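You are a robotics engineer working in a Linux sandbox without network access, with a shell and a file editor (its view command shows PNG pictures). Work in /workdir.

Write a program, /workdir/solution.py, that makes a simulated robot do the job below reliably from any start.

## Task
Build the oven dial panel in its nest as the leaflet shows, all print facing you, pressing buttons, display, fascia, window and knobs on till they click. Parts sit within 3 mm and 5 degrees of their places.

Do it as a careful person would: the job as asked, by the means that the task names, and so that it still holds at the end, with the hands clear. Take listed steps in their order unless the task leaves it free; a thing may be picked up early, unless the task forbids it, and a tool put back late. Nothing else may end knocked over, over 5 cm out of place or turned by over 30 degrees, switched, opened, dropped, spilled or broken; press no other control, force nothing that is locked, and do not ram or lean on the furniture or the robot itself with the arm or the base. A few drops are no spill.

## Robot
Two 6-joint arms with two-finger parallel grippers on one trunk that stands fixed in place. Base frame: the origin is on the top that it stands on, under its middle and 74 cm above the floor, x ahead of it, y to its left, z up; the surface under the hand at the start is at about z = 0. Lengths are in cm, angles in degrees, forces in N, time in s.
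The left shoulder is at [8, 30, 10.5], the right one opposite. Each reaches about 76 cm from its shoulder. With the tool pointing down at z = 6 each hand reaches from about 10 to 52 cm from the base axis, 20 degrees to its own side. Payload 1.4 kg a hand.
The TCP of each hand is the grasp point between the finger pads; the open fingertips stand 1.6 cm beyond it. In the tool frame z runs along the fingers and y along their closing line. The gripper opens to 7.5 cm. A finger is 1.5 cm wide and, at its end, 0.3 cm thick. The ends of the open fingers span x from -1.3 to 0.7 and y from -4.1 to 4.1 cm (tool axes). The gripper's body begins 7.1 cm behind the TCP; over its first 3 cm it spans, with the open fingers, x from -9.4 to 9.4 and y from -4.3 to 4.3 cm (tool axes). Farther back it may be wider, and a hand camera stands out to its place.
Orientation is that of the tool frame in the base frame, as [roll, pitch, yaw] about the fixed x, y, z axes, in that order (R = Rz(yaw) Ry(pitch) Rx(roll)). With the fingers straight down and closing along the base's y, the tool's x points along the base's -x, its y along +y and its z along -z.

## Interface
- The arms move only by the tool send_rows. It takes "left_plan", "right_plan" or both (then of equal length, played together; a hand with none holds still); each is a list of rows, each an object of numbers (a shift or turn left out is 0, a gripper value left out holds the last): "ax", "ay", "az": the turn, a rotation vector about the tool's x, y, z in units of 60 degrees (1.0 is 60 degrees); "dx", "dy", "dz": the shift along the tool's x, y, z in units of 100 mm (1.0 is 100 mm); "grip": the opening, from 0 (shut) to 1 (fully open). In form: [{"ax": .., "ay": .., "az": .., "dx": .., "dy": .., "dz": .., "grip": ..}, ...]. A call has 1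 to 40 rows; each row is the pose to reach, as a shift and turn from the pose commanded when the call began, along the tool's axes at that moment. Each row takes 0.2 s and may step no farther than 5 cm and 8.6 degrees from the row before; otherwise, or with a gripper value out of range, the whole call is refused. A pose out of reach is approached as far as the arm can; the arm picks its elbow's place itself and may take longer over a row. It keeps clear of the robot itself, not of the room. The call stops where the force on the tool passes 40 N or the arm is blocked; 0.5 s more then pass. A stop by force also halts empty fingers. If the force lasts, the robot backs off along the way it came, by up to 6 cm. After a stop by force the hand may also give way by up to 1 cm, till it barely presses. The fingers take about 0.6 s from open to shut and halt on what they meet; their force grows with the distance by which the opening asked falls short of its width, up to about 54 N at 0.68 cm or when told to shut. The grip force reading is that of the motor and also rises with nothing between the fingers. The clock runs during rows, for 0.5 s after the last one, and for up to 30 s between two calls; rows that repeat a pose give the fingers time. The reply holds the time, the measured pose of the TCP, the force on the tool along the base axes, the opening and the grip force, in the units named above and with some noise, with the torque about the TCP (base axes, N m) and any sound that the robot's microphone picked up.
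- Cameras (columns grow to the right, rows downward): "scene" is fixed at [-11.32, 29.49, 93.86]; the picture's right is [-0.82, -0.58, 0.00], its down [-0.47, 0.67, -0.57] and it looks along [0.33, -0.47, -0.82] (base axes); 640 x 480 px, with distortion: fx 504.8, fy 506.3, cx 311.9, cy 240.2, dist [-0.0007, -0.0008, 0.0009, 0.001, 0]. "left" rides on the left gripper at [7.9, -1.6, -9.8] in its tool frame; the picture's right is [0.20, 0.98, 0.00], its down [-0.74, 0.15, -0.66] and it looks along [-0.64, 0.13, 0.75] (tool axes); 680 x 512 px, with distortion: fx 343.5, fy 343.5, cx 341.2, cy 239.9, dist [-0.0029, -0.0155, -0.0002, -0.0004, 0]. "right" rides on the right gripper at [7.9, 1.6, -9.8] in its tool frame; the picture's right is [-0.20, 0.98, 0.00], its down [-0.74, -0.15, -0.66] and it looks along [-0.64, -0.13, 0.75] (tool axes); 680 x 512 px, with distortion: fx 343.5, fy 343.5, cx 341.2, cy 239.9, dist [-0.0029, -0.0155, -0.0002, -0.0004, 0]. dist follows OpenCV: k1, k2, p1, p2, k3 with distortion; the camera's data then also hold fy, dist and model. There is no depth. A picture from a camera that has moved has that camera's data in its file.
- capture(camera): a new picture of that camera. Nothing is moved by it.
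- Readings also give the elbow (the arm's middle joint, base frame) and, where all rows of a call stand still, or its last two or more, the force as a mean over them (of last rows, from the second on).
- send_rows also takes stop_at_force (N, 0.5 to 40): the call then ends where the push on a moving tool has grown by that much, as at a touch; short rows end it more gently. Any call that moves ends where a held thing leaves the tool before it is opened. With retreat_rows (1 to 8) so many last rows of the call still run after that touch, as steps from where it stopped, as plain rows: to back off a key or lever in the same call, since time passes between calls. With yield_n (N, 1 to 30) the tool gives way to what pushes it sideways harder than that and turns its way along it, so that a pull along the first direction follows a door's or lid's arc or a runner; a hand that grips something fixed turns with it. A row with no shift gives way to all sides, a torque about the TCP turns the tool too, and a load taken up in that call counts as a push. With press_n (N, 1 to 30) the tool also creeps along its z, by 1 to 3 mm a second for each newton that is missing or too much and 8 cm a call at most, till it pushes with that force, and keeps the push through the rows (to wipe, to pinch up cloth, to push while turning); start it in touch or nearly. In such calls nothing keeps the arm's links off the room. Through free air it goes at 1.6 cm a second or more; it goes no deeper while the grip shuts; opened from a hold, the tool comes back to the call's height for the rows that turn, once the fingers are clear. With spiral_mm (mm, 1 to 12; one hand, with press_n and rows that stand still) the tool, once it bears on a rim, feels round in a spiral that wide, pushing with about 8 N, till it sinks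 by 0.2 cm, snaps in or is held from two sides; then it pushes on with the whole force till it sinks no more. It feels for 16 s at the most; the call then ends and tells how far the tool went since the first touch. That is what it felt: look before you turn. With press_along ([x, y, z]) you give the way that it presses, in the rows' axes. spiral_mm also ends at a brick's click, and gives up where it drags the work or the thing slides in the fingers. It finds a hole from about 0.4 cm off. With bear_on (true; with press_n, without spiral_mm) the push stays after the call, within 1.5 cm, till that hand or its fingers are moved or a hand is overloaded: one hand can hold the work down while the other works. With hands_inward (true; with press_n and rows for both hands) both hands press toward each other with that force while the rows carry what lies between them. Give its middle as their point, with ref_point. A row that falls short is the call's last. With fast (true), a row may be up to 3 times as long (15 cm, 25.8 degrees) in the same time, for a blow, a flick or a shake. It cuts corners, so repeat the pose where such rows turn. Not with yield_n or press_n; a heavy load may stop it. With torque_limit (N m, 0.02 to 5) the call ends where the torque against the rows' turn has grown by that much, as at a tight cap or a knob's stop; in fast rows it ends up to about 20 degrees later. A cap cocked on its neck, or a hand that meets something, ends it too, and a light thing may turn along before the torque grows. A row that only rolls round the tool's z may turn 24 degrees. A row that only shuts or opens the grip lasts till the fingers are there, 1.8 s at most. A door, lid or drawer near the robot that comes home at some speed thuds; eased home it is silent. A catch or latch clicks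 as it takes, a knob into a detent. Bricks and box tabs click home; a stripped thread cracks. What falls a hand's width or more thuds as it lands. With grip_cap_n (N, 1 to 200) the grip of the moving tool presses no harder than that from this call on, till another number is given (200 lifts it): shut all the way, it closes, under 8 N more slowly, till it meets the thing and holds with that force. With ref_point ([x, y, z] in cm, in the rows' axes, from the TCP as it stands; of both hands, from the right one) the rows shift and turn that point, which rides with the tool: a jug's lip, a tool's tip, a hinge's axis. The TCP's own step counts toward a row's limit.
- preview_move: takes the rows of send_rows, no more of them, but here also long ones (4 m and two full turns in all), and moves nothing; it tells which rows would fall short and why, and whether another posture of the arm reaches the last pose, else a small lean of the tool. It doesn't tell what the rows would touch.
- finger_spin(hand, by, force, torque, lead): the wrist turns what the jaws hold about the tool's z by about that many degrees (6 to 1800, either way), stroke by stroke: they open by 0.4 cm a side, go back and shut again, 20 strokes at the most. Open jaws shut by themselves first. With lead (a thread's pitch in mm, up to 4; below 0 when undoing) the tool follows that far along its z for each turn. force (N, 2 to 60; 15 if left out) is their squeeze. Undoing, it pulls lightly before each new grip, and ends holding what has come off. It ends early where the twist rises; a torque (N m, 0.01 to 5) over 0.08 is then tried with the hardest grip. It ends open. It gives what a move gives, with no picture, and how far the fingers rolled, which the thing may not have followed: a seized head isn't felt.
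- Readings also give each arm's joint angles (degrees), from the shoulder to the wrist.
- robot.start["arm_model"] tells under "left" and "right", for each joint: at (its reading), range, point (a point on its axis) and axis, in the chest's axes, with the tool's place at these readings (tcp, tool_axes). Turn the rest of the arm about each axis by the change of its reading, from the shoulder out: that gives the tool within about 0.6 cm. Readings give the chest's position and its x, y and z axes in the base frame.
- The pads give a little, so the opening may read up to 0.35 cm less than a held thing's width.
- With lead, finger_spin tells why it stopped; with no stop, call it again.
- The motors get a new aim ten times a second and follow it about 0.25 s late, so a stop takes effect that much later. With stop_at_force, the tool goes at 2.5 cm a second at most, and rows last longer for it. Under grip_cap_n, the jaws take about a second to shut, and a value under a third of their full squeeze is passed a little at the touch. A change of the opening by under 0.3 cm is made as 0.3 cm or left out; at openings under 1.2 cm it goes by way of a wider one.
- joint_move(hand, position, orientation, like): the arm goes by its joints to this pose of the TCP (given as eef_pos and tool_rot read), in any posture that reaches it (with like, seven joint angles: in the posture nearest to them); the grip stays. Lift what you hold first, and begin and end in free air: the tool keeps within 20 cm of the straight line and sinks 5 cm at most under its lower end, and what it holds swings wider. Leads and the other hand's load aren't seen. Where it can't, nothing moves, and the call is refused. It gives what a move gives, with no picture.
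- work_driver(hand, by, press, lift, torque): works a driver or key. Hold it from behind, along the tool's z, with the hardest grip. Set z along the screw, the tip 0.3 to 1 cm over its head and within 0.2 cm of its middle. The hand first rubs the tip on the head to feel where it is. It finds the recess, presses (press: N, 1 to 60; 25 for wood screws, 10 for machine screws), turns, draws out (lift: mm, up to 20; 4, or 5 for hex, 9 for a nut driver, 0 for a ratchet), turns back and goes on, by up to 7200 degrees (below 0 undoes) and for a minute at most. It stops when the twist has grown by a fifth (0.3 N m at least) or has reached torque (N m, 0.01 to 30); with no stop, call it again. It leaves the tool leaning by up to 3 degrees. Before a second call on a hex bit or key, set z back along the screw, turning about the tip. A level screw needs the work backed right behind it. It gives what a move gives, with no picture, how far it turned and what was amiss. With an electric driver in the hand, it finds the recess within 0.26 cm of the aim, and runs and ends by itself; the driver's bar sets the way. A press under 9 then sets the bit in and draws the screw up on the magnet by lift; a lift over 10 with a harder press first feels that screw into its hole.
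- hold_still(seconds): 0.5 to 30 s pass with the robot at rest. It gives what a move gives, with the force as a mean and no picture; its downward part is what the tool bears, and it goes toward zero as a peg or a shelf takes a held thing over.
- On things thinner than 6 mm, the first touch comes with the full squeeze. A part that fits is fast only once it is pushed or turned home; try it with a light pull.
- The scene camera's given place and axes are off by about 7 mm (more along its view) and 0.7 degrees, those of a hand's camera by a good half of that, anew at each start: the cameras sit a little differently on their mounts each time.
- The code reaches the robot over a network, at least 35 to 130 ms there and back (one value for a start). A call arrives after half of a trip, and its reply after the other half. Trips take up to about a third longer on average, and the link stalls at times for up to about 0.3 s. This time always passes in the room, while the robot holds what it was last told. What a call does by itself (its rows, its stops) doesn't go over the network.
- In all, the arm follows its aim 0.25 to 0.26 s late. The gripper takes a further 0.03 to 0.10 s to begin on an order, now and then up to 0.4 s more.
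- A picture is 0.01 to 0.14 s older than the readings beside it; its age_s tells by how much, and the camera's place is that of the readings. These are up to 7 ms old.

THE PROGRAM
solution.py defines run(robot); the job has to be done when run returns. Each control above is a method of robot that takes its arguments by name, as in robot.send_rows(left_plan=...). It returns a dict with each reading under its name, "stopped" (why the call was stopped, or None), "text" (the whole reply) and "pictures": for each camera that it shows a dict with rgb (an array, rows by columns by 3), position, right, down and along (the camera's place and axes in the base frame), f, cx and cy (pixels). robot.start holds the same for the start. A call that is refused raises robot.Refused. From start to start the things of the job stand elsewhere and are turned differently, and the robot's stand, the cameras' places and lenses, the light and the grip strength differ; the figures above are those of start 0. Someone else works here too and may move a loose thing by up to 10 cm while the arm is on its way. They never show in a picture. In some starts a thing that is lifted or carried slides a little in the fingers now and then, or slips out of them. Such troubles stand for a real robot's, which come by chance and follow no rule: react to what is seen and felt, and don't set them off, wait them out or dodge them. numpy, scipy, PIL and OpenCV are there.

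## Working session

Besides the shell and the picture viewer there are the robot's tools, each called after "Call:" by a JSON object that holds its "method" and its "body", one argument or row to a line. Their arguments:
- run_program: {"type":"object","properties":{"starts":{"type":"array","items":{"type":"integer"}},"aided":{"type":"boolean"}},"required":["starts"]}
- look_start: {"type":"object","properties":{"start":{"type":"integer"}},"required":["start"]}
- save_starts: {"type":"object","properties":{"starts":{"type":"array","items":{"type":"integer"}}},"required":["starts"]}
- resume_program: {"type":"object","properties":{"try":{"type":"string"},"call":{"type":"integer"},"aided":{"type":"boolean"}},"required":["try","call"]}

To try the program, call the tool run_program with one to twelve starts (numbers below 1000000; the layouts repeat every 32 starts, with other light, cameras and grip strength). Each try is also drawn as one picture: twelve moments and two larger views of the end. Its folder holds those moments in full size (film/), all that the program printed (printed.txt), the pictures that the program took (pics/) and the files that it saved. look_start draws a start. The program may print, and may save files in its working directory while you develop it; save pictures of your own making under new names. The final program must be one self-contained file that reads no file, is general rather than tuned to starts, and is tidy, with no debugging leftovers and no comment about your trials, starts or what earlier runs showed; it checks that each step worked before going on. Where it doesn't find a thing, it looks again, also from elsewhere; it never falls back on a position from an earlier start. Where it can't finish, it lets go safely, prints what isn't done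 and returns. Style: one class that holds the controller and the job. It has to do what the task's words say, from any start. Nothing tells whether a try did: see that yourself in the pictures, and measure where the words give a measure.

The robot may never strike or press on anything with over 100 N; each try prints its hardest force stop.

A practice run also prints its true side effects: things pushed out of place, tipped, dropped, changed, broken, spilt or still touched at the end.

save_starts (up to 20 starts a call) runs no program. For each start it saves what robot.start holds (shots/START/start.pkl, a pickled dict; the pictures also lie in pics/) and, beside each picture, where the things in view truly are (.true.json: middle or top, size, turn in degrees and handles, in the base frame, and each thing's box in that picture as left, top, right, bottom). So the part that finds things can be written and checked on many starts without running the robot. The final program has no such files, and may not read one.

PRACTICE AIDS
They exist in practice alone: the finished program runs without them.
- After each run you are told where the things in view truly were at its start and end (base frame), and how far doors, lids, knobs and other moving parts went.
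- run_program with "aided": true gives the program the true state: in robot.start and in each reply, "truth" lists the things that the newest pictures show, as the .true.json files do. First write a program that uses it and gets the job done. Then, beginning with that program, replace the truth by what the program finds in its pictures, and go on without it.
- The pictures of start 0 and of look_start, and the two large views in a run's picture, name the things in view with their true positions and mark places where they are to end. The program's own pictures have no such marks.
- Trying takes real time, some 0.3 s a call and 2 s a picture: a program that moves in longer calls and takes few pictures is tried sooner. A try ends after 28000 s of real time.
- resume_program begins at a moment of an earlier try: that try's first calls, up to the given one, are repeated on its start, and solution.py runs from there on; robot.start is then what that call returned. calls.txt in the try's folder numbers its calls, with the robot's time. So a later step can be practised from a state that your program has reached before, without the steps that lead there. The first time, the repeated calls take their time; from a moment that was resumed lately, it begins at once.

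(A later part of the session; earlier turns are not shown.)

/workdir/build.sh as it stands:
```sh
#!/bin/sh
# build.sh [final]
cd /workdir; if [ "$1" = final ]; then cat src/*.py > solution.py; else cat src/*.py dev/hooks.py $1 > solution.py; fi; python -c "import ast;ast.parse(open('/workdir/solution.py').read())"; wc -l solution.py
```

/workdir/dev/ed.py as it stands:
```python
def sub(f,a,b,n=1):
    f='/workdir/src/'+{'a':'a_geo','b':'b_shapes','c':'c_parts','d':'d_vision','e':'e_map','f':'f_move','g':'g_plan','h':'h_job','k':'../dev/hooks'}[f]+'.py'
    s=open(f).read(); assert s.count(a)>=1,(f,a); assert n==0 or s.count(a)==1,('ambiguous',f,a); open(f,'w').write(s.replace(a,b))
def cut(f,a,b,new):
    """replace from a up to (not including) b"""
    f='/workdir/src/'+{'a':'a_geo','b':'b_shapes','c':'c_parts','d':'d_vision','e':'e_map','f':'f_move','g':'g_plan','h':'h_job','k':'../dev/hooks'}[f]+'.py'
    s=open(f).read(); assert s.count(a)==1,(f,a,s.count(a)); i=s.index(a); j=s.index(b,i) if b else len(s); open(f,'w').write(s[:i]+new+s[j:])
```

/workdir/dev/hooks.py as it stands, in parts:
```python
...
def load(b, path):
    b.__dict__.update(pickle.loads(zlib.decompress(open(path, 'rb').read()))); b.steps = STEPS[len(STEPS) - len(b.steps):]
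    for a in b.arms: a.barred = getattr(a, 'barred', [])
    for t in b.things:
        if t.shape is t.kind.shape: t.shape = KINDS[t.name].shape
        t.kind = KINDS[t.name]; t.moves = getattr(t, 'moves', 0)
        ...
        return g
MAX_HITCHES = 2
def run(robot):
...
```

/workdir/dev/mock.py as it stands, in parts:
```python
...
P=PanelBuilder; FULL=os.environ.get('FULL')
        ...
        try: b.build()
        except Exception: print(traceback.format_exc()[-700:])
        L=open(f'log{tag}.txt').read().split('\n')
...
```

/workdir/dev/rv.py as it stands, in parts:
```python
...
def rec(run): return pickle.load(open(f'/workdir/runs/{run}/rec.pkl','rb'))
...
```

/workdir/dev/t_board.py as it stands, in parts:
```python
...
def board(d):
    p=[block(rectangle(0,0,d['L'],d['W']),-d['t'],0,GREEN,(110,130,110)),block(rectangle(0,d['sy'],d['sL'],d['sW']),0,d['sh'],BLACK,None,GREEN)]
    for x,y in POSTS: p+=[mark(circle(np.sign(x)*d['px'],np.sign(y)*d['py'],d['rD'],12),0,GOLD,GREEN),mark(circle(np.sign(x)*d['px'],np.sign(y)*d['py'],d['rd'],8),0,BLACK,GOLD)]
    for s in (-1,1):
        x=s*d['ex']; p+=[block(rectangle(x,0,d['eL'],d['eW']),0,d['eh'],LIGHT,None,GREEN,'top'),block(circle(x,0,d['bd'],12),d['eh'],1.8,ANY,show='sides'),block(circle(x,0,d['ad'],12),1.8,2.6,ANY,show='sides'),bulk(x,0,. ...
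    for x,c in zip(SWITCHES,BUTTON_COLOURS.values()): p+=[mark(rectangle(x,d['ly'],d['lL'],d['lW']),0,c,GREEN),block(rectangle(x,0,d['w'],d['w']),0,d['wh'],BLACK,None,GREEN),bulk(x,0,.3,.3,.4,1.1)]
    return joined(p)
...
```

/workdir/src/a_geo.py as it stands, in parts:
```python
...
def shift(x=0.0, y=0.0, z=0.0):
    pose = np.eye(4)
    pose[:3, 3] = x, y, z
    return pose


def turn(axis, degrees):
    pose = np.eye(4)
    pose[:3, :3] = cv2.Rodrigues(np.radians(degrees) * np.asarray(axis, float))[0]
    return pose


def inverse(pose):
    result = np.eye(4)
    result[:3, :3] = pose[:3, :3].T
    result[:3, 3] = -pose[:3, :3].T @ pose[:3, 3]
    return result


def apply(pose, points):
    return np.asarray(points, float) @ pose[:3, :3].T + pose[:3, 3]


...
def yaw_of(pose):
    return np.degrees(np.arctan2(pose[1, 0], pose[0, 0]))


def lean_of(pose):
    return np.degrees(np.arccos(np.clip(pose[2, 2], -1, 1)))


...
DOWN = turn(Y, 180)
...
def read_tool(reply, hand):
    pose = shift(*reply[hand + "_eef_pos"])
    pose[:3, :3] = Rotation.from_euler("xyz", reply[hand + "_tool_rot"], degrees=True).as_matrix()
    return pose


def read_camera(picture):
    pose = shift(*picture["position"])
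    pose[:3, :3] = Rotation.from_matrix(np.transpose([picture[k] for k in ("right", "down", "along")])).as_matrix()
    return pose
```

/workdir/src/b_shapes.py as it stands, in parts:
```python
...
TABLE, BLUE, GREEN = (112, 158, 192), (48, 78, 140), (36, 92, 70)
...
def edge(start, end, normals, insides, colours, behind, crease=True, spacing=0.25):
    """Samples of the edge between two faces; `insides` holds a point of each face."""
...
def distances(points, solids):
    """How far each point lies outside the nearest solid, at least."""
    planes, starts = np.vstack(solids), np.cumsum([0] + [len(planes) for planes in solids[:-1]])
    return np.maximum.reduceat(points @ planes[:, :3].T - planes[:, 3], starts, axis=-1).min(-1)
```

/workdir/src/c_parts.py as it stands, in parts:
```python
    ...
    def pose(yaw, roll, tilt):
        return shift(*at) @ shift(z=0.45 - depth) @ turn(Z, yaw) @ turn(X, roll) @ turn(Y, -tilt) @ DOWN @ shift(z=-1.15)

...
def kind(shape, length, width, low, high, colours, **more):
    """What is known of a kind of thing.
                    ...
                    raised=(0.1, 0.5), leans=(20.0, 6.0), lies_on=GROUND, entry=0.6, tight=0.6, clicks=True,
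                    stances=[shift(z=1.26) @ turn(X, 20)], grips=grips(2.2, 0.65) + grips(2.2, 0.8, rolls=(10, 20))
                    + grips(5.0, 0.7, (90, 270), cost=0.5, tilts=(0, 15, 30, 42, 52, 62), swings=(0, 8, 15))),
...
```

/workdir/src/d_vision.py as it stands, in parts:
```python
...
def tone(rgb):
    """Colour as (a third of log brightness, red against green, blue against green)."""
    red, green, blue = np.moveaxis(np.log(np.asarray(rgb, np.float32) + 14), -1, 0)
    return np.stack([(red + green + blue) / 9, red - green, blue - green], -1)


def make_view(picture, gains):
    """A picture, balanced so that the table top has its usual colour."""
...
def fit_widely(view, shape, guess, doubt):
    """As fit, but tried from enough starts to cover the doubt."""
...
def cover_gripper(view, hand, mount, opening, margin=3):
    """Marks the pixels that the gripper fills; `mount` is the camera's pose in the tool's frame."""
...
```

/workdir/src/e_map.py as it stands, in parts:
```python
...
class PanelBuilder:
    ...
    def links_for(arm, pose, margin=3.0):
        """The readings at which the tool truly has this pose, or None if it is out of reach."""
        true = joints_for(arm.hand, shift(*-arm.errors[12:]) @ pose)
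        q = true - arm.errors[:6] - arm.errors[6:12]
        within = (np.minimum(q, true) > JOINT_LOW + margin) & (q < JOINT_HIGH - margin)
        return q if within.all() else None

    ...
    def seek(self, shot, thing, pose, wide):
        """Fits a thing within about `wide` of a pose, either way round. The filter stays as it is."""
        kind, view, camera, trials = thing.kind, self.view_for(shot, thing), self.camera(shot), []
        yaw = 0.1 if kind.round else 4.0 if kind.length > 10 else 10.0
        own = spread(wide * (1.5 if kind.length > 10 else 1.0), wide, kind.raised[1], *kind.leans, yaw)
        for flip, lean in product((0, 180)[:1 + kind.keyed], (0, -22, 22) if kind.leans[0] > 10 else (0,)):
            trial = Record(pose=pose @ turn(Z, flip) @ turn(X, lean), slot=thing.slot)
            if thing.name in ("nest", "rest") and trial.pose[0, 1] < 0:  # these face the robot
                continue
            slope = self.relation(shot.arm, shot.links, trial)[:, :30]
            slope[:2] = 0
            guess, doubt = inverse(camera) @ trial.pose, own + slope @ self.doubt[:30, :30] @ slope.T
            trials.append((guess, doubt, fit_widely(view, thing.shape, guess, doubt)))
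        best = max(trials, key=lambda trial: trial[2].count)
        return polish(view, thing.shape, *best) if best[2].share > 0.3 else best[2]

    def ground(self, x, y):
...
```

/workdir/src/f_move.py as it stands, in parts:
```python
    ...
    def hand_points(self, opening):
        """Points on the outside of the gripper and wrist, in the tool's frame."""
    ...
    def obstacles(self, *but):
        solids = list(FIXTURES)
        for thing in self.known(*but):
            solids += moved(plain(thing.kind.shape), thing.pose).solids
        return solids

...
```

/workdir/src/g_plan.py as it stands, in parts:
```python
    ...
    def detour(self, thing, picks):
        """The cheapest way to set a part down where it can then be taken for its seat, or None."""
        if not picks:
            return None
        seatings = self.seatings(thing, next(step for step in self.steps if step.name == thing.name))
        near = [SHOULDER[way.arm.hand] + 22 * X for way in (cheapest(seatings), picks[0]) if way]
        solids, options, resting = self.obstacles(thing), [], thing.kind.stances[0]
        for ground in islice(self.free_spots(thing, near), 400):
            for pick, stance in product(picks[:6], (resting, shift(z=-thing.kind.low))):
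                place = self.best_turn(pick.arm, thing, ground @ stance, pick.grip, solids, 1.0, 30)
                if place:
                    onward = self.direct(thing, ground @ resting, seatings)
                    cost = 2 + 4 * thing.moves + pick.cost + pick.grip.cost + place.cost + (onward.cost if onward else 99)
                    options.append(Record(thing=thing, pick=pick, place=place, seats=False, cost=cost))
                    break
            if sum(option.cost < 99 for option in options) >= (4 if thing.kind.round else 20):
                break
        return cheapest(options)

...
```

```bash
cd /workdir/dev; sed -i 's/except Exception: print(traceback.format_exc()\[-700:\])/except Exception as e: str(e)=="hitches" or print(traceback.format_exc()[-700:])/' mock.py; cat > t_w.py <<'E'
import sys,os
exec(open('/workdir/dev/mock.py').read().split("if __name__")[0])
LOGF=open('pre.txt','w')
for s in sys.argv[1:]:
  b=P.__new__(P); load(b,f'state{s}.pkl')
  w=b.named['display']; print(s,w.pose[:3,3],'yaw',yaw_of(w.pose),'normal',w.pose[:3,2], 'leaflet',b.named['leaflet'].pose[:3,3])
  solids=b.obstacles(w,b.board)
  for arm in b.arms:
   for grip in w.kind.grips:
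    pts=np.vstack([b.hand_points(min(grip.width+m,7.5)) for m in (0,1.5)])
    tool=w.pose@grip.pose
    l=b.links_for(arm,tool)
    if l is not None: print(arm.hand,grip.tilt,grip.width,round(grip.skew),l.round(),b.links_for(arm,shift(z=3)@tool) is not None,'%.2f %.2f'%(distances(apply(tool,pts),solids).min(),apply(tool,pts)[:,2].min()),round(lean_of(tool@DOWN)))
E
python t_w.py 1 2
```

```text
1 [45.4  69.62  1.32] yaw -81.31908798148636 normal [0.54 0.09 0.84] leaflet [58.26 25.52 12.86]
left 52 5.0 8 [ 46.  65.  27.  68.  -5. -32.] False 0.22 0.36 19
left 52 5.0 15 [ 44.  59.  39.  59.   0. -26.] True 0.37 0.15 21
left 62 5.0 8 [ 51.  64.  32.  66. -24. -46.] False 0.29 0.27 30
left 62 5.0 0 [ 49.  54.  50.  52. -18. -38.] True 0.32 0.52 29
left 62 5.0 8 [ 47.  49.  60.  43. -11. -32.] True 0.19 0.34 29
left 62 5.0 15 [ 46.  46.  66.  37.  -5. -27.] True 0.37 0.13 30
2 [57.27 56.38  1.15] yaw -81.27606114346881 normal [0.33 0.01 0.94] leaflet [52.98 29.02 12.86]
left 52 5.0 15 [ 32.  62.  38.  55. -21. -29.] True 0.67 0.20 33
left 52 5.0 8 [ 30.  57.  48.  47. -16. -23.] True 0.47 0.33 33
left 52 5.0 0 [ 29.  53.  54.  41.  -9. -16.] True -0.10 0.24 33
left 52 5.0 8 [ 27.  52.  58.  38.  -2. -10.] True -0.71 0.09 34
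left 52 5.0 15 [26. 51. 60. 36.  4. -4.] True -1.65 -0.03 35
left 62 5.0 15 [ 33.  50.  64.  32. -27. -27.] True 0.54 0.14 43
left 62 5.0 8 [ 32.  47.  71.  26. -21. -21.] True 0.22 0.27 43
left 62 5.0 0 [ 30.  44.  76.  20. -13. -15.] True -0.15 0.17 43
left 62 5.0 8 [ 28.  43.  79.  16.  -5. -10.] True -0.83 0.02 44
left 62 5.0 15 [26. 42. 80. 14.  3. -5.] True -1.73 -0.10 44
```

```bash
cd /workdir/dev; cat > t_w.py <<'E'
import sys,os
exec(open('/workdir/dev/mock.py').read().split("if __name__")[0])
LOGF=open('pre.txt','w')
for s in sys.argv[1:]:
  b=P.__new__(P); load(b,f'state{s}.pkl')
  w=b.named['display']; b.board.pose=None
  picks=b.picks(w); print(s,[(p.grip.tilt,round(p.grip.skew),round(p.cost,1)) for p in picks])
  way=b.detour(w,picks); print(way and (way.cost,way.place.pose[:3,3],yaw_of(way.place.pose)))
E
python t_w.py 1 2; grep -E "take|set down|HITCH" /tmp/mock/log{1,2}.txt | grep -B1 -A1 -E "display|set down" | cut -c1-150
```

```text
1 [(62, 0, np.float64(1.4)), (62, 8, np.float64(1.5)), (62, 15, np.float64(1.0)), (52, 15, np.float64(1.5))]
None
2 [(52, 8, np.float64(1.2)), (62, 8, np.float64(2.0)), (62, 15, np.float64(1.2)), (52, 15, np.float64(1.6))]
None
/tmp/mock/log1.txt:    taken: w 1.30 off [-0.  0. -0.  0.  0.  0.]
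/tmp/mock/log1.txt:  set down at [34.85  0.43  1.8 ] 60
/tmp/mock/log1.txt:  take yellow [34.85  0.43  1.7 ] left tilt 0 w 1.4 cost 0.0 q [-46.  45.  65.  69.   1.  -1.] call 210
--
/tmp/mock/log1.txt:    taken: w 1.30 off [ 0.  0.  0.  0. -0.  0.]
/tmp/mock/log1.txt:HITCH there is no way to take the display call 300 shot 53 in build>advance>plan
/tmp/mock/log1.txt:HITCH there is no way to take the display call 302 shot 53 in build>advance>plan
/tmp/mock/log2.txt:  take plate [16.17 50.61 -0.01] left tilt 0 w 5.8 cost 0.2 q [ 73.   1. 129.  51.  -0.  66.] call 0
/tmp/mock/log2.txt:    taken: w 5.70 off [-0.  0. -0.  0.  0.  0.]
/tmp/mock/log2.txt:  set down at [16.44 54.43  0.  ] 90
/tmp/mock/log2.txt:  take plate [16.44 54.43 -0.1 ] left tilt 0 w 5.8 cost 0.1 q [ 69.  13. 115.  53.  -0.  22.] call 18
--
/tmp/mock/log2.txt:    taken: w 3.70 off [ 0.    0.03 -0.   -0.01  0.   -0.  ]
/tmp/mock/log2.txt:  set down at [16.44 54.43  0.16] 90
/tmp/mock/log2.txt:  take board [16.44 54.43  0.06] left tilt 0 w 3.8 cost 0.7 q [ 76.   2. 128.  51.  -0. 106.] call 158
--
/tmp/mock/log2.txt:    taken: w 1.30 off [ 0.  0.  0.  0. -0.  0.]
/tmp/mock/log2.txt:HITCH there is no way to take the display call 315 shot 56 in build>advance>plan
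/tmp/mock/log2.txt:HITCH there is no way to take the display call 317 shot 56 in build>advance>plan
```

```bash
cd /workdir/dev; python - <<'E'
from ed import *
sub('c','stances=[shift(z=1.26) @ turn(X, 20)],','stances=[shift(z=1.26) @ turn(X, 20), shift(z=1.4), shift(z=1.4) @ turn(X, -20)],\n                   ')
sub('g','product(picks[:6], (resting, shift(z=-thing.kind.low)))','product(picks[:6], thing.kind.stances)')
sub('e','''            trials.append((guess, doubt, fit_widely(view, thing.shape, guess, doubt)))
        best = max(trials, key=lambda trial: trial[2].count)
''','''            trials.append((guess, doubt, fit_widely(view, thing.shape, guess, doubt)))
        # The display's pins make it lean toward its lower edge.
        best = max(trials, key=lambda trial: trial[2].count * (0.92 if (camera @ trial[2].pose)[2, 1] < -0.2 else 1))
''')
E
cd ..; ./build.sh; cd dev; python mock.py 1 2; sed -i 's/^MAX_HITCHES = 2/MAX_HITCHES = 3/' hooks.py; cd ..; ./build.sh
```

```text
1751 solution.py
1 calls 382 t 5 ["H:the window wasn't found", "H:the window wasn't found"] relays ['yellow', 'display', 'fascia'] max cost 1.4
2 calls 466 t 11 [] relays ['plate', 'board', 'display', 'fascia'] max cost 1.4
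1751 solution.py
```

Call:
{"method": "run_program", "body": {
  "starts": [39,56,33,34]
}}

```text
start 39: the program ran to its end; ended at 1146 s after 364 calls; force stops 0; side effects: none; picture: runs/017_start39/film.png
truly, at the start (base frame, cm): grey back plate middle [18.2, 45.6, 1.4], turned -77.0 degrees; dial board middle [21.8, 15.7, 2.3], turned 133.0 degrees; brass spacer middle [25.0, -10.4, 1.3], turned -90.0 degrees; brass spacer middle [25.0, -14.2, 1.3], turned -90.0 degrees; brass spacer middle [24.9, -18.0, 1.3], turned -90.0 degrees; brass spacer middle [24.9, -21.8, 1.3], turned -90.0 degrees; red button middle [19.7, -22.4, 1.3], turned -90.0 degrees; orange button middle [19.8, -10.4, 1.3], turned -90.0 degrees; yellow button middle [19.7, -30.4, 1.3], turned -90.0 degrees; white button middle [19.7, -18.4, 1.3], turned -90.0 degrees; blue button middle [19.7, -26.4, 1.3], turned -90.0 degrees; green button middle [19.8, -14.4, 1.3], turned -90.0 degrees; silver-topped knob middle [24.9, -25.9, 1.3], turned -90.0 degrees; silver-topped knob middle [24.9, -30.6, 1.3], turned -90.0 degrees; digit display middle [30.9, 31.6, 0.8], turned 85.0 degrees; black fascia middle [47.7, -26.0, 1.7], turned -69.0 degrees
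truly, at the end (base frame, cm): grey back plate middle [18.2, 45.6, 1.4], turned -77.0 degrees; dial board middle [21.8, 15.7, 2.3], turned 133.0 degrees; brass spacer middle [25.0, -10.4, 1.3], turned -90.0 degrees; brass spacer middle [25.0, -14.2, 1.3], turned -90.0 degrees; brass spacer middle [24.9, -18.0, 1.3], turned -90.0 degrees; brass spacer middle [24.9, -21.8, 1.3], turned -90.0 degrees; red button middle [19.7, -22.4, 1.3], turned -90.0 degrees; orange button middle [19.8, -10.4, 1.3], turned -90.0 degrees; yellow button middle [19.7, -30.4, 1.3], turned -90.0 degrees; white button middle [19.7, -18.4, 1.3], turned -90.0 degrees; blue button middle [19.7, -26.4, 1.3], turned -90.0 degrees; green button middle [19.8, -14.4, 1.3], turned -90.0 degrees; silver-topped knob middle [24.9, -25.9, 1.3], turned -90.0 degrees; silver-topped knob middle [24.9, -30.6, 1.3], turned -90.0 degrees; digit display middle [30.9, 31.6, 0.8], turned 85.0 degrees; black fascia middle [47.7, -26.0, 1.7], turned -69.0 degrees
FAILED RuntimeError('hitches') 17 left
H:the plate wasn't found; H:the plate wasn't found; H:the plate wasn't found

start 56: the program ran to its end; ended at 1094 s after 594 calls; force stops 0; side effects: none; picture: runs/017_start56/film.png
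truly, at the start (base frame, cm): grey back plate middle [14.6, 2.7, 1.4], turned -93.0 degrees; dial board middle [30.3, 30.3, 3.1], turned -77.0 degrees; brass spacer middle [24.9, -30.4, 1.3], turned -81.0 degrees; brass spacer middle [25.6, -34.1, 1.3], turned -81.0 degrees; brass spacer middle [26.2, -37.9, 1.3], turned -81.0 degrees; brass spacer middle [26.8, -41.6, 1.3], turned -81.0 degrees; red button middle [21.7, -43.0, 1.3], turned -81.0 degrees; orange button middle [19.8, -31.2, 1.3], turned -81.0 degrees; yellow button middle [23.0, -50.9, 1.3], turned -81.0 degrees; white button middle [21.1, -39.1, 1.3], turned -81.0 degrees; blue button middle [22.4, -47.0, 1.3], turned -81.0 degrees; green button middle [20.4, -35.1, 1.3], turned -81.0 degrees; silver-topped knob middle [27.4, -45.7, 1.3], turned -81.0 degrees; silver-topped knob middle [28.2, -50.3, 1.3], turned -81.0 degrees; digit display middle [60.2, 23.4, 0.6], turned 174.0 degrees; black fascia middle [50.1, -44.7, 1.7], turned 12.0 degrees
truly, at the end (base frame, cm): grey back plate middle [28.5, -5.5, 2.2], turned -90.0 degrees; dial board middle [28.6, -5.4, 4.6], turned -90.0 degrees; red button middle [28.6, 2.3, 4.4], turned 40.0 degrees; orange button middle [28.6, 0.5, 4.4], turned -37.0 degrees; yellow button middle [28.6, -1.3, 4.4], turned 55.0 degrees; white button middle [28.6, -9.5, 4.4], turned -51.0 degrees; blue button middle [28.6, -11.3, 4.4], turned 56.0 degrees; green button middle [28.6, -13.1, 4.4], turned -22.0 degrees; silver-topped knob middle [28.6, -16.0, 5.9], turned -35.0 degrees; digit display middle [28.6, -5.4, 3.8], turned -90.0 degrees; black fascia middle [28.5, -5.5, 3.3], turned -90.0 degrees; display window middle [28.5, -5.5, 5.2], turned -90.0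 degrees; panel parts tray middle [24.0, -40.6, 0.6], turned -81.0 degrees; board rest middle [34.9, 30.4, 0.7], turned -86.0 degrees
slid plate; H:the fascia isn't where it was

start 33: the program ran to its end; ended at 984 s after 484 calls; force stops 0; side effects: none; picture: runs/017_start33/film.png
truly, at the start (base frame, cm): grey back plate middle [16.5, 51.6, 1.4], turned -151.0 degrees; dial board middle [34.8, 61.1, 3.1], turned -89.0 degrees; brass spacer middle [26.1, 0.9, 1.3], turned -70.0 degrees; brass spacer middle [27.4, -2.6, 1.3], turned -70.0 degrees; brass spacer middle [28.8, -6.2, 1.3], turned -70.0 degrees; brass spacer middle [30.1, -9.7, 1.3], turned -70.0 degrees; red button middle [25.4, -12.1, 1.3], turned -70.0 degrees; orange button middle [21.2, -0.9, 1.3], turned -70.0 degrees; yellow button middle [28.2, -19.6, 1.3], turned -70.0 degrees; white button middle [24.0, -8.4, 1.3], turned -70.0 degrees; blue button middle [26.8, -15.9, 1.3], turned -70.0 degrees; green button middle [22.6, -4.6, 1.3], turned -70.0 degrees; silver-topped knob middle [31.5, -13.6, 1.3], turned -70.0 degrees; silver-topped knob middle [33.2, -18.0, 1.3], turned -70.0 degrees; black fascia middle [47.7, -13.1, 1.7], turned 85.0 degrees; display window middle [43.4, 55.0, 1.4], turned -85.0 degrees
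truly, at the end (base frame, cm): grey back plate middle [28.5, 24.5, 2.2], turned -90.0 degrees; dial board middle [28.4, 24.5, 4.6], turned -90.0 degrees; brass spacer middle [27.0, 34.5, 2.0], turned -12.0 degrees; brass spacer middle [27.0, 14.5, 2.0], turned -109.0 degrees; red button middle [28.4, 32.2, 4.4], turned -83.0 degrees; orange button middle [28.4, 30.4, 4.4], turned -99.0 degrees; yellow button middle [28.4, 28.6, 4.4], turned -85.0 degrees; white button middle [28.4, 20.4, 4.4], turned -8.0 degrees; blue button middle [28.4, 18.6, 4.4], turned 156.0 degrees; green button middle [28.4, 16.8, 4.4], turned -98.0 degrees; digit display middle [44.6, 69.5, 0.8], turned 100.0 degrees; black fascia middle [47.7, -13.1, 1.7], turned 85.0 degrees; display window middle [43.4, 55.0, 1.4], turned -85.0 degrees; board rest middle [39.3, 59.2, 0.7], turned -85.0 degrees; panel parts tray middle [27.2, -9.3, 0.6], turned -70.0 degrees
FAILED RuntimeError('hitches') 5 left
H:a straight move is out of reach; H:a straight move is out of reach; H:a straight move is out of reach

start 34: the program ran to its end; ended at 1086 s after 541 calls; force stops 0; side effects: none; picture: runs/017_start34/film.png
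truly, at the start (base frame, cm): grey back plate middle [16.6, 50.6, 1.4], turned 136.0 degrees; dial board middle [43.0, 68.0, 1.9], turned 169.0 degrees; brass spacer middle [22.8, 1.0, 1.3], turned -69.0 degrees; brass spacer middle [24.1, -2.5, 1.3], turned -69.0 degrees; brass spacer middle [25.5, -6.1, 1.3], turned -69.0 degrees; brass spacer middle [26.8, -9.6, 1.3], turned -69.0 degrees; red button middle [22.2, -12.0, 1.3], turned -69.0 degrees; orange button middle [17.9, -0.8, 1.3], turned -69.0 degrees; yellow button middle [25.1, -19.5, 1.3], turned -69.0 degrees; white button middle [20.8, -8.3, 1.3], turned -69.0 degrees; blue button middle [23.6, -15.8, 1.3], turned -69.0 degrees; green button middle [19.3, -4.6, 1.3], turned -69.0 degrees; silver-topped knob middle [28.3, -13.4, 1.3], turned -69.0 degrees; silver-topped knob middle [30.0, -17.8, 1.3], turned -69.0 degrees; digit display middle [57.0, 56.1, 0.6], turned 97.0 degrees; black fascia middle [50.9, -15.4, 1.7], turned -66.0 degrees
truly, at the end (base frame, cm): grey back plate middle [28.5, 24.5, 2.2], turned -90.0 degrees; dial board middle [28.4, 24.6, 4.6], turned -90.0 degrees; brass spacer middle [27.0, 34.6, 2.0], turned -13.0 degrees; brass spacer middle [27.0, 14.5, 2.0], turned 99.0 degrees; red button middle [28.4, 32.3, 4.4], turned 66.0 degrees; orange button middle [28.4, 30.5, 4.4], turned -84.0 degrees; yellow button middle [28.4, 28.7, 4.4], turned 154.0 degrees; blue button middle [28.4, 18.7, 4.4], turned 21.0 degrees; green button middle [28.4, 16.9, 4.4], turned -84.0 degrees; silver-topped knob middle [28.3, -13.4, 1.3], turned -69.0 degrees; silver-topped knob middle [30.0, -17.8, 1.3], turned -69.0 degrees; digit display middle [57.0, 56.1, 0.6], turned 97.0 degrees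; black fascia middle [50.9, -15.4, 1.7], turned -66.0 degrees; display window middle [40.0, 50.2, 1.4], turned -91.0 degrees; board rest middle [36.3, 54.8, 0.7], turned -91.0 degrees; leaflet middle [55.3, 29.4, 13.3], turned -88.0 degrees
FAILED RuntimeError('hitches') 5 left
H:the plate isn't where it was; H:the plate isn't where it was; H:the display isn't where it was
```

```bash
cd /workdir; python dev/digest.py 017; grep -A1 ^SURVEY runs/017_start39/log.txt | head -2 | cut -c1-700; grep -E "HITCH|SLID" runs/017_start{56,33,34}/log.txt | cut -c1-220
```

```text
33: S pla:-1=-0.15 spa:-2=-0.18 spa:-2=-0.16 spa:-1 spa:-1 boa:-1 red:-1*+ ora:0* ~yel yel:-0*+ whi:-1*+ blu:1* gre:0* !traight move is out of reach! S !traight move is out of reach! S !traight move is out of reach! calls 484 real 1347 cpu 124
34: S !the plate isn't where it was! S !the plate isn't where it was! S ~pla pla:-0=-0.15 spa:-1 spa:-0 spa:-1=-0.15 spa:-1 ~boa boa:-1 red:-0*+ ora:0*+ yel:0* whi:0*+ blu:1* gre:-0* !e display isn't where it was! calls 541 real 1489 cpu 154
39: S !the plate wasn't found! S !the plate wasn't found! S !the plate wasn't found! calls 364 real 1595 cpu 491
56: S pla:-1 spa:-1 spa:-2 spa:-1 spa:-1=-0.15 boa:-1 red:-1*+ ora:0* yel:-0*+ whi:1* blu:-1*+ gre:1* ~dis dis:5+*+ !he fascia isn't where it was! S ~fas fas:1+*+ win:2*+ kno:1*+ kno:-0* calls 594 real 1589 cpu 106
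SURVEY call 0 shot 0
  leaflet 58.0,11.0,-84 c126 s0; tray 22.6,-20.5,90 c55 s89; rest MISSING; plate MISSING; fascia 47.7,-26.2,-69 c54 s76; board 21.8,15.7,133 c47 s72; window 43.4,40.9,89 c61 s82; display 30.8,31.7,85 c79 s47; knob 24.7,-25.9,0 c66 s70; knob 24.6,-30.7,0 c72 s65; red 19.4,-22.3,-0 c85 s91; orange 19.5,-10.3,-0 c82 s87; yellow 19.4,-30.4,0 c85 s86; white 19.5,-18.3,0 c73 s64; blue 19.4,-26.3,0 c86 s84; green 19.5,-14.3,-0 c86 s87; spacer 24.7,-21.8,-0 c83 s78; spacer 24.8,-10.3,0 c78 s74; spacer 24.7,-18.0,-0 c69 s78; spacer 24.7,-14.1,0 c79 s73
runs/017_start56/log.txt:      #13 held plate s0.48 n94 | s0.77 n137 SLID [ 0.77  0.    0.75  0.05 -0.11  0.41] w 5.73
runs/017_start56/log.txt:HITCH the fascia isn't where it was call 435 shot 91 in build>advance>take>examine
runs/017_start33/log.txt:HITCH a straight move is out of reach call 408 shot 93 in build>advance>take>glide
runs/017_start33/log.txt:HITCH a straight move is out of reach call 447 shot 107 in build>advance>take>glide
runs/017_start33/log.txt:HITCH a straight move is out of reach call 484 shot 121 in build>advance>take>glide
runs/017_start33/log.txt:    if len([n for n in NOTES if n.startswith('H:')]) >= MAX_HITCHES: raise RuntimeError('hitches')
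runs/017_start34/log.txt:HITCH the plate isn't where it was call 36 shot 14 in build>advance>take>examine
runs/017_start34/log.txt:HITCH the plate isn't where it was call 76 shot 29 in build>advance>take>examine
runs/017_start34/log.txt:HITCH the display isn't where it was call 541 shot 137 in build>advance>take>examine
runs/017_start34/log.txt:    if len([n for n in NOTES if n.startswith('H:')]) >= MAX_HITCHES: raise RuntimeError('hitches')
```

```bash
cd /workdir/dev; grep -B6 "HITCH" ../runs/017_start34/log.txt | grep -v TEXT | cut -c1-200 | head -30; python - <<'E'
import pickle,numpy as np
R=pickle.load(open('/workdir/runs/017_start39/rec.pkl','rb'))
print([(i,r['hand'][0],r['cam'][:3,3].round().tolist()) for i,r in enumerate(R[:22]) if i>9])
E
python rv.py 017_start34 "13:raw;28:raw;136:raw" 0.8; cp ../view/a.png ../view/b.png;  python rv.py 017_start39 "0:raw;1:raw;2:raw;10:raw;11:raw;12:raw" 0.8
```

```text
SURVEY call 0 shot 0
  leaflet 53.2,29.1,-87 c139 s0; tray 24.1,-9.1,111 c77 s87; rest 36.5,54.9,-92 c67 s86; plate 16.6,50.6,137 c81 s69; fascia 51.0,-15.5,-66 c69 s77; board 43.1,68.0,169 c64 s68; window 40.0,50.3,88 c6
STEP plate [0. 0. 0.] call 32 clock 104.9 real 180 cpu 41
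  take plate [16.61 50.61 -0.  ] left tilt 0 w 5.8 cost 0.2 q [ 72.   1. 129.  52.   0.  67.] call 32
HITCH the plate isn't where it was call 36 shot 14 in build>advance>take>examine
SURVEY call 36 shot 14
  leaflet 53.2,29.1,-87 c139 s0; tray 24.1,-9.1,111 c76 s87; rest 36.5,54.9,-92 c67 s84; plate 16.7,50.6,137 c81 s67; fascia 51.0,-15.5,-67 c73 s77; board 43.2,68.0,168 c66 s67; window 40.1,50.3,88 c6
STEP plate [0. 0. 0.] call 72 clock 231.5 real 355 cpu 79
  take plate [16.7  50.64 -0.  ] left tilt 0 w 5.8 cost 0.2 q [ 72.   1. 128.  52.   0.  67.] call 72
HITCH the plate isn't where it was call 76 shot 29 in build>advance>take>examine
--
    height seen 0.0
    SEATED green [-0.01  0.01  0.   -0.06  0.23  0.02]
STEP display [0.   0.   3.71] call 535 clock 1062.7 real 1459 cpu 148
  take display [57.23 56.1   1.26] left tilt 62 w 5.0 cost 1.3 q [ 32.  48.  67.  30. -23. -22.] call 535
      #134 accept display s0.53 n89 [57.78 56.26  1.26] yaw 96.1 lean 22.5
      #135 display s0.38 n64 False moved [-0.    0.22  0.03 -2.4  -0.03  0.6 ]
HITCH the display isn't where it was call 541 shot 137 in build>advance>take>examine
--
    try: b.build()
         ~~~~~~~^^
  File "solution.py", line 1628, in build
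    self.hitched(hitch)  # DEV
    ~~~~~~~~~~~~^^^^^^^
  File "solution.py", line 1700, in hitched
    if len([n for n in NOTES if n.startswith('H:')]) >= MAX_HITCHES: raise RuntimeError('hitches')
[(10, 'l', [42.0, 27.0, 22.0]), (11, 'l', [39.0, 38.0, 21.0]), (12, 'r', [35.0, -54.0, 21.0]), (13, 'r', [48.0, -55.0, 20.0]), (14, 'r', [42.0, -54.0, 20.0]), (15, 'l', [24.0, 60.0, 40.0]), (16, 'l', [34.0, 50.0, 40.0]), (17, 'l', [40.0, 37.0, 40.0]), (18, 'l', [40.0, 22.0, 40.0]), (19, 'l', [33.0, 8.0, 40.0]), (20, 'l', [22.0, -1.0, 40.0]), (21, 'r', [23.0, -60.0, 40.0])]
```

View /workdir/view/b.png

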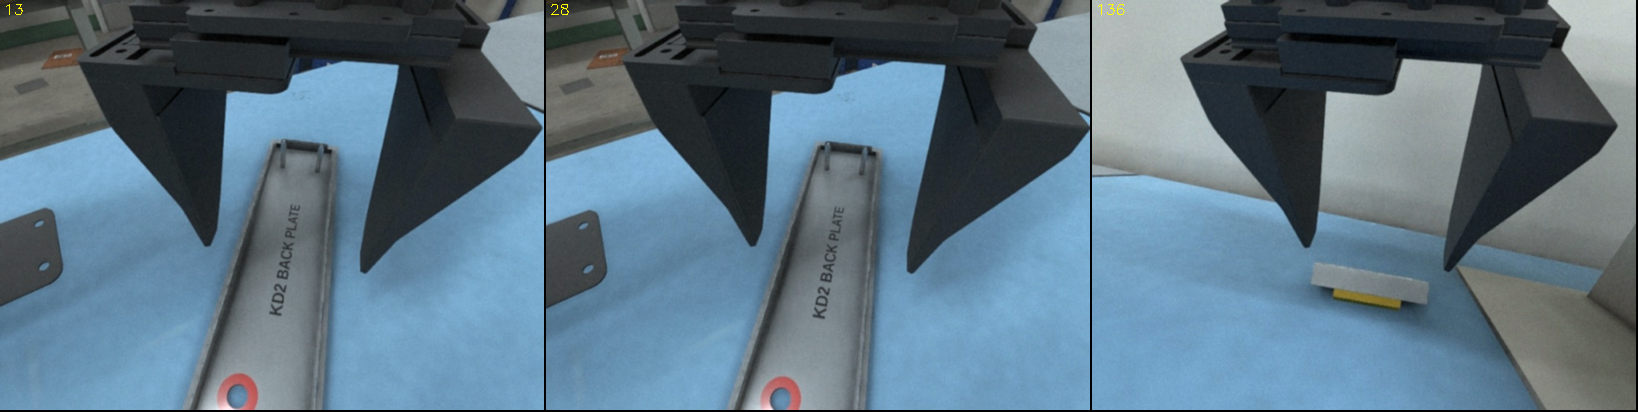

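View /workdir/view/a.png

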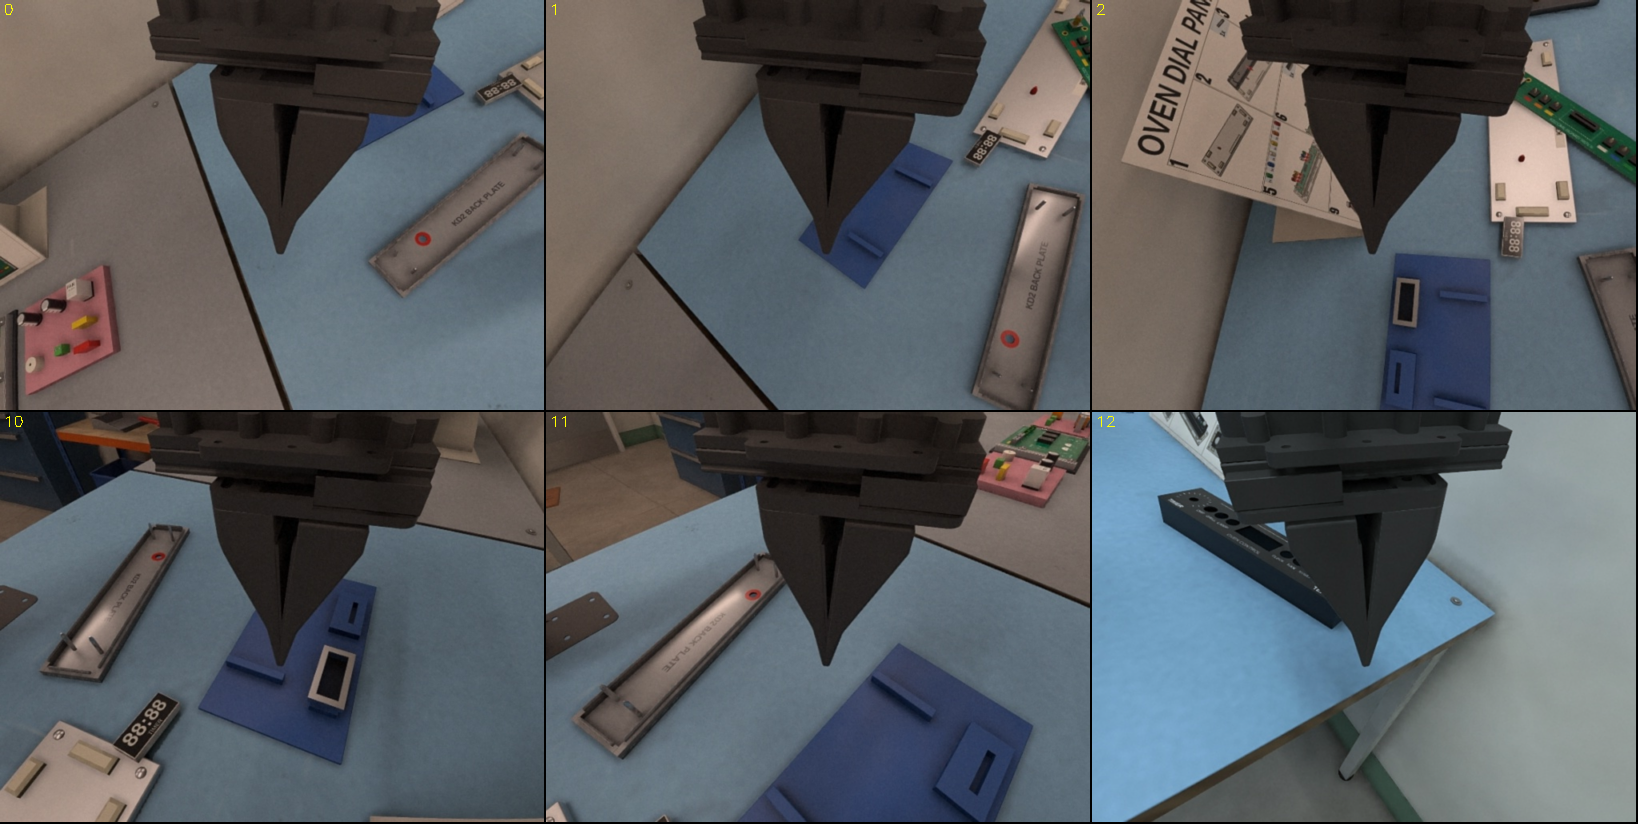

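Call:
{"method": "save_starts", "body": {
  "starts": [39,40,41,42,43,44,45,46,47,48,49,50,51,52,53,54,55,57,58,59]
}}

```text
shots/39: start.pkl, pics/000_scene.true.json, pics/000_right.true.json, pics/000_left.true.json
shots/40: start.pkl, pics/000_scene.true.json, pics/000_right.true.json, pics/000_left.true.json
shots/41: start.pkl, pics/000_scene.true.json, pics/000_right.true.json, pics/000_left.true.json
shots/42: start.pkl, pics/000_scene.true.json, pics/000_right.true.json, pics/000_left.true.json
shots/43: start.pkl, pics/000_scene.true.json, pics/000_right.true.json, pics/000_left.true.json
shots/44: start.pkl, pics/000_scene.true.json, pics/000_right.true.json, pics/000_left.true.json
shots/45: start.pkl, pics/000_scene.true.json, pics/000_right.true.json, pics/000_left.true.json
shots/46: start.pkl, pics/000_scene.true.json, pics/000_right.true.json, pics/000_left.true.json
shots/47: start.pkl, pics/000_scene.true.json, pics/000_right.true.json, pics/000_left.true.json
shots/48: start.pkl, pics/000_scene.true.json, pics/000_right.true.json, pics/000_left.true.json
shots/49: start.pkl, pics/000_scene.true.json, pics/000_right.true.json, pics/000_left.true.json
shots/50: start.pkl, pics/000_scene.true.json, pics/000_right.true.json, pics/000_left.true.json
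shots/51: start.pkl, pics/000_scene.true.json, pics/000_right.true.json, pics/000_left.true.json
shots/52: start.pkl, pics/000_scene.true.json, pics/000_right.true.json, pics/000_left.true.json
shots/53: start.pkl, pics/000_scene.true.json, pics/000_right.true.json, pics/000_left.true.json
shots/54: start.pkl, pics/000_scene.true.json, pics/000_right.true.json, pics/000_left.true.json
shots/55: start.pkl, pics/000_scene.true.json, pics/000_right.true.json, pics/000_left.true.json
shots/57: start.pkl, pics/000_scene.true.json, pics/000_right.true.json, pics/000_left.true.json
shots/58: start.pkl, pics/000_scene.true.json, pics/000_right.true.json, pics/000_left.true.json
shots/59: start.pkl, pics/000_scene.true.json, pics/000_right.true.json, pics/000_left.true.json
```

```bash
cd /workdir/dev; cat > t_wb.py <<'E'
from core import *
import glob
rows=[]
for f in sorted(glob.glob('/workdir/shots/*/start.pkl'),key=lambda p:int(p.split('/')[3])):
    st=pickle.load(open(f,'rb'))
    for h in ('left','right'):
        rgb=cv2.GaussianBlur(st['pictures'][h]['rgb'],(0,0),2)[::4,::4]; few=rgb[70:].reshape(-1,3).astype(np.float32); t=tone(few)
        c=tone(np.array(TABLE,float))[1:]
        for w in (.12,.1,.07,.05,.05):
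            k=np.exp(-.5*np.sum((t[:,1:]-c)**2,1)/w**2); c=k@t[:,1:]/k.sum()
        g=np.median(rgb[2:10,60:110].reshape(-1,3),0)
        rows.append((*c,k@few[:,1]/k.sum(),k.mean(),*tone(g)[1:],g[1],int(f.split('/')[3])))
rows=np.array(rows); np.set_printoptions(precision=2,suppress=True)
print(np.percentile(rows,[0,5,50,95,100],axis=0)); print(rows[rows[:,7]==39]); print(rows[np.argsort(rows[:,3])[:5]])
R=pickle.load(open('/workdir/runs/017_start39/rec.pkl','rb'))
for r in R[:3]+R[10:12]:
    v=make_view(dict(r['meta'],rgb=cv2.imdecode(r['jpg'],1)),np.ones(3)); print(v.gains)
E
python t_wb.py
```

```text
[[ -0.31  -0.04  42.44   0.02  -0.75  -0.33  75.     0.  ]
 [ -0.27  -0.02  51.86   0.06  -0.33   0.02  99.45   2.15]
 [ -0.07   0.03  83.39   0.23  -0.26   0.14 143.    25.5 ]
 [ -0.02   0.15 145.69   0.74  -0.15   0.18 168.85  56.7 ]
 [ -0.     0.18 159.42   0.8    0.     0.43 194.    59.  ]]
[[ -0.13   0.07 106.47   0.16  -0.13   0.07 114.    39.  ]
 [ -0.08   0.03  46.2    0.07  -0.25   0.13 144.    39.  ]]
[[ -0.21   0.12  95.59   0.02  -0.29   0.16 132.     1.  ]
 [ -0.07   0.06  43.52   0.03  -0.25   0.16  99.    52.  ]
 [ -0.1    0.02  60.17   0.05  -0.25   0.1  156.    12.  ]
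 [ -0.2    0.11  82.17   0.05  -0.28   0.17 152.    27.  ]
 [ -0.25   0.15 106.11   0.06  -0.28   0.17 144.    59.  ]]
[1. 1. 1.]
[1. 1. 1.]
[1. 1. 1.]
[1. 1. 1.]
[1. 1. 1.]
```

```bash
cd /workdir/dev; cat > t_wb.py <<'E'
from core import *
import glob
rows=[]
for f in sorted(glob.glob('/workdir/shots/*/start.pkl'),key=lambda p:int(p.split('/')[3])):
    st=pickle.load(open(f,'rb'))
    for h in ('left','right'):
        p=st['pictures'][h]; v=make_view(p,np.ones(3)); cover_gripper(v,h,inverse(read_tool(st,h))@read_camera(p),7.5,0)
        rgb=cv2.GaussianBlur(p['rgb'],(0,0),2)[::4,::4].astype(np.float32); fr=v.free[::4,::4]>0
        few=rgb[fr]; t=tone(few); g=np.median(rgb[~fr],0); gt=tone(g)
        c=gt[1:]+[-.2,.12]
        for w in (.07,.07,.05,.05,.04):
            k=np.exp(-.5*np.sum((t[:,1:]-c)**2,1)/w**2); c=k@t[:,1:]/k.sum()
        rows.append((*c,k@few[:,1]/k.sum(),k.mean(),*gt[1:],g[1],*(c-gt[1:]),int(f.split('/')[3])))
rows=np.array(rows); np.set_printoptions(precision=2,suppress=True)
print(np.percentile(rows,[0,5,50,95,100],axis=0)); print(rows[rows[:,-1]==39]); print(rows[np.argsort(rows[:,3])[:4]])
E
python t_wb.py
```

```text
[[ -0.32   0.07  94.32   0.27  -0.1   -0.08  28.    -0.26   0.1    0.  ]
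 [ -0.31   0.11 118.36   0.38  -0.09  -0.02  38.    -0.24   0.11   2.15]
 [ -0.27   0.14 138.16   0.5   -0.04   0.02  45.    -0.23   0.13  25.5 ]
 [ -0.23   0.18 160.49   0.64   0.01   0.05  54.85  -0.21   0.15  56.7 ]
 [ -0.13   0.19 203.35   0.66   0.09   0.08  73.    -0.2    0.15  59.  ]]
[[ -0.13   0.07 110.8    0.53   0.09  -0.06  37.    -0.23   0.14  39.  ]
 [ -0.25   0.14 131.84   0.55  -0.04   0.02  40.    -0.22   0.12  39.  ]]
[[ -0.28   0.15 132.92   0.27  -0.04   0.02  43.    -0.24   0.13  14.  ]
 [ -0.25   0.15 123.7    0.28  -0.02   0.02  38.    -0.23   0.13  46.  ]
 [ -0.27   0.15 139.56   0.37  -0.05   0.02  45.    -0.22   0.13  14.  ]
 [ -0.26   0.15 139.88   0.37  -0.03   0.03  45.    -0.23   0.12  46.  ]]
```

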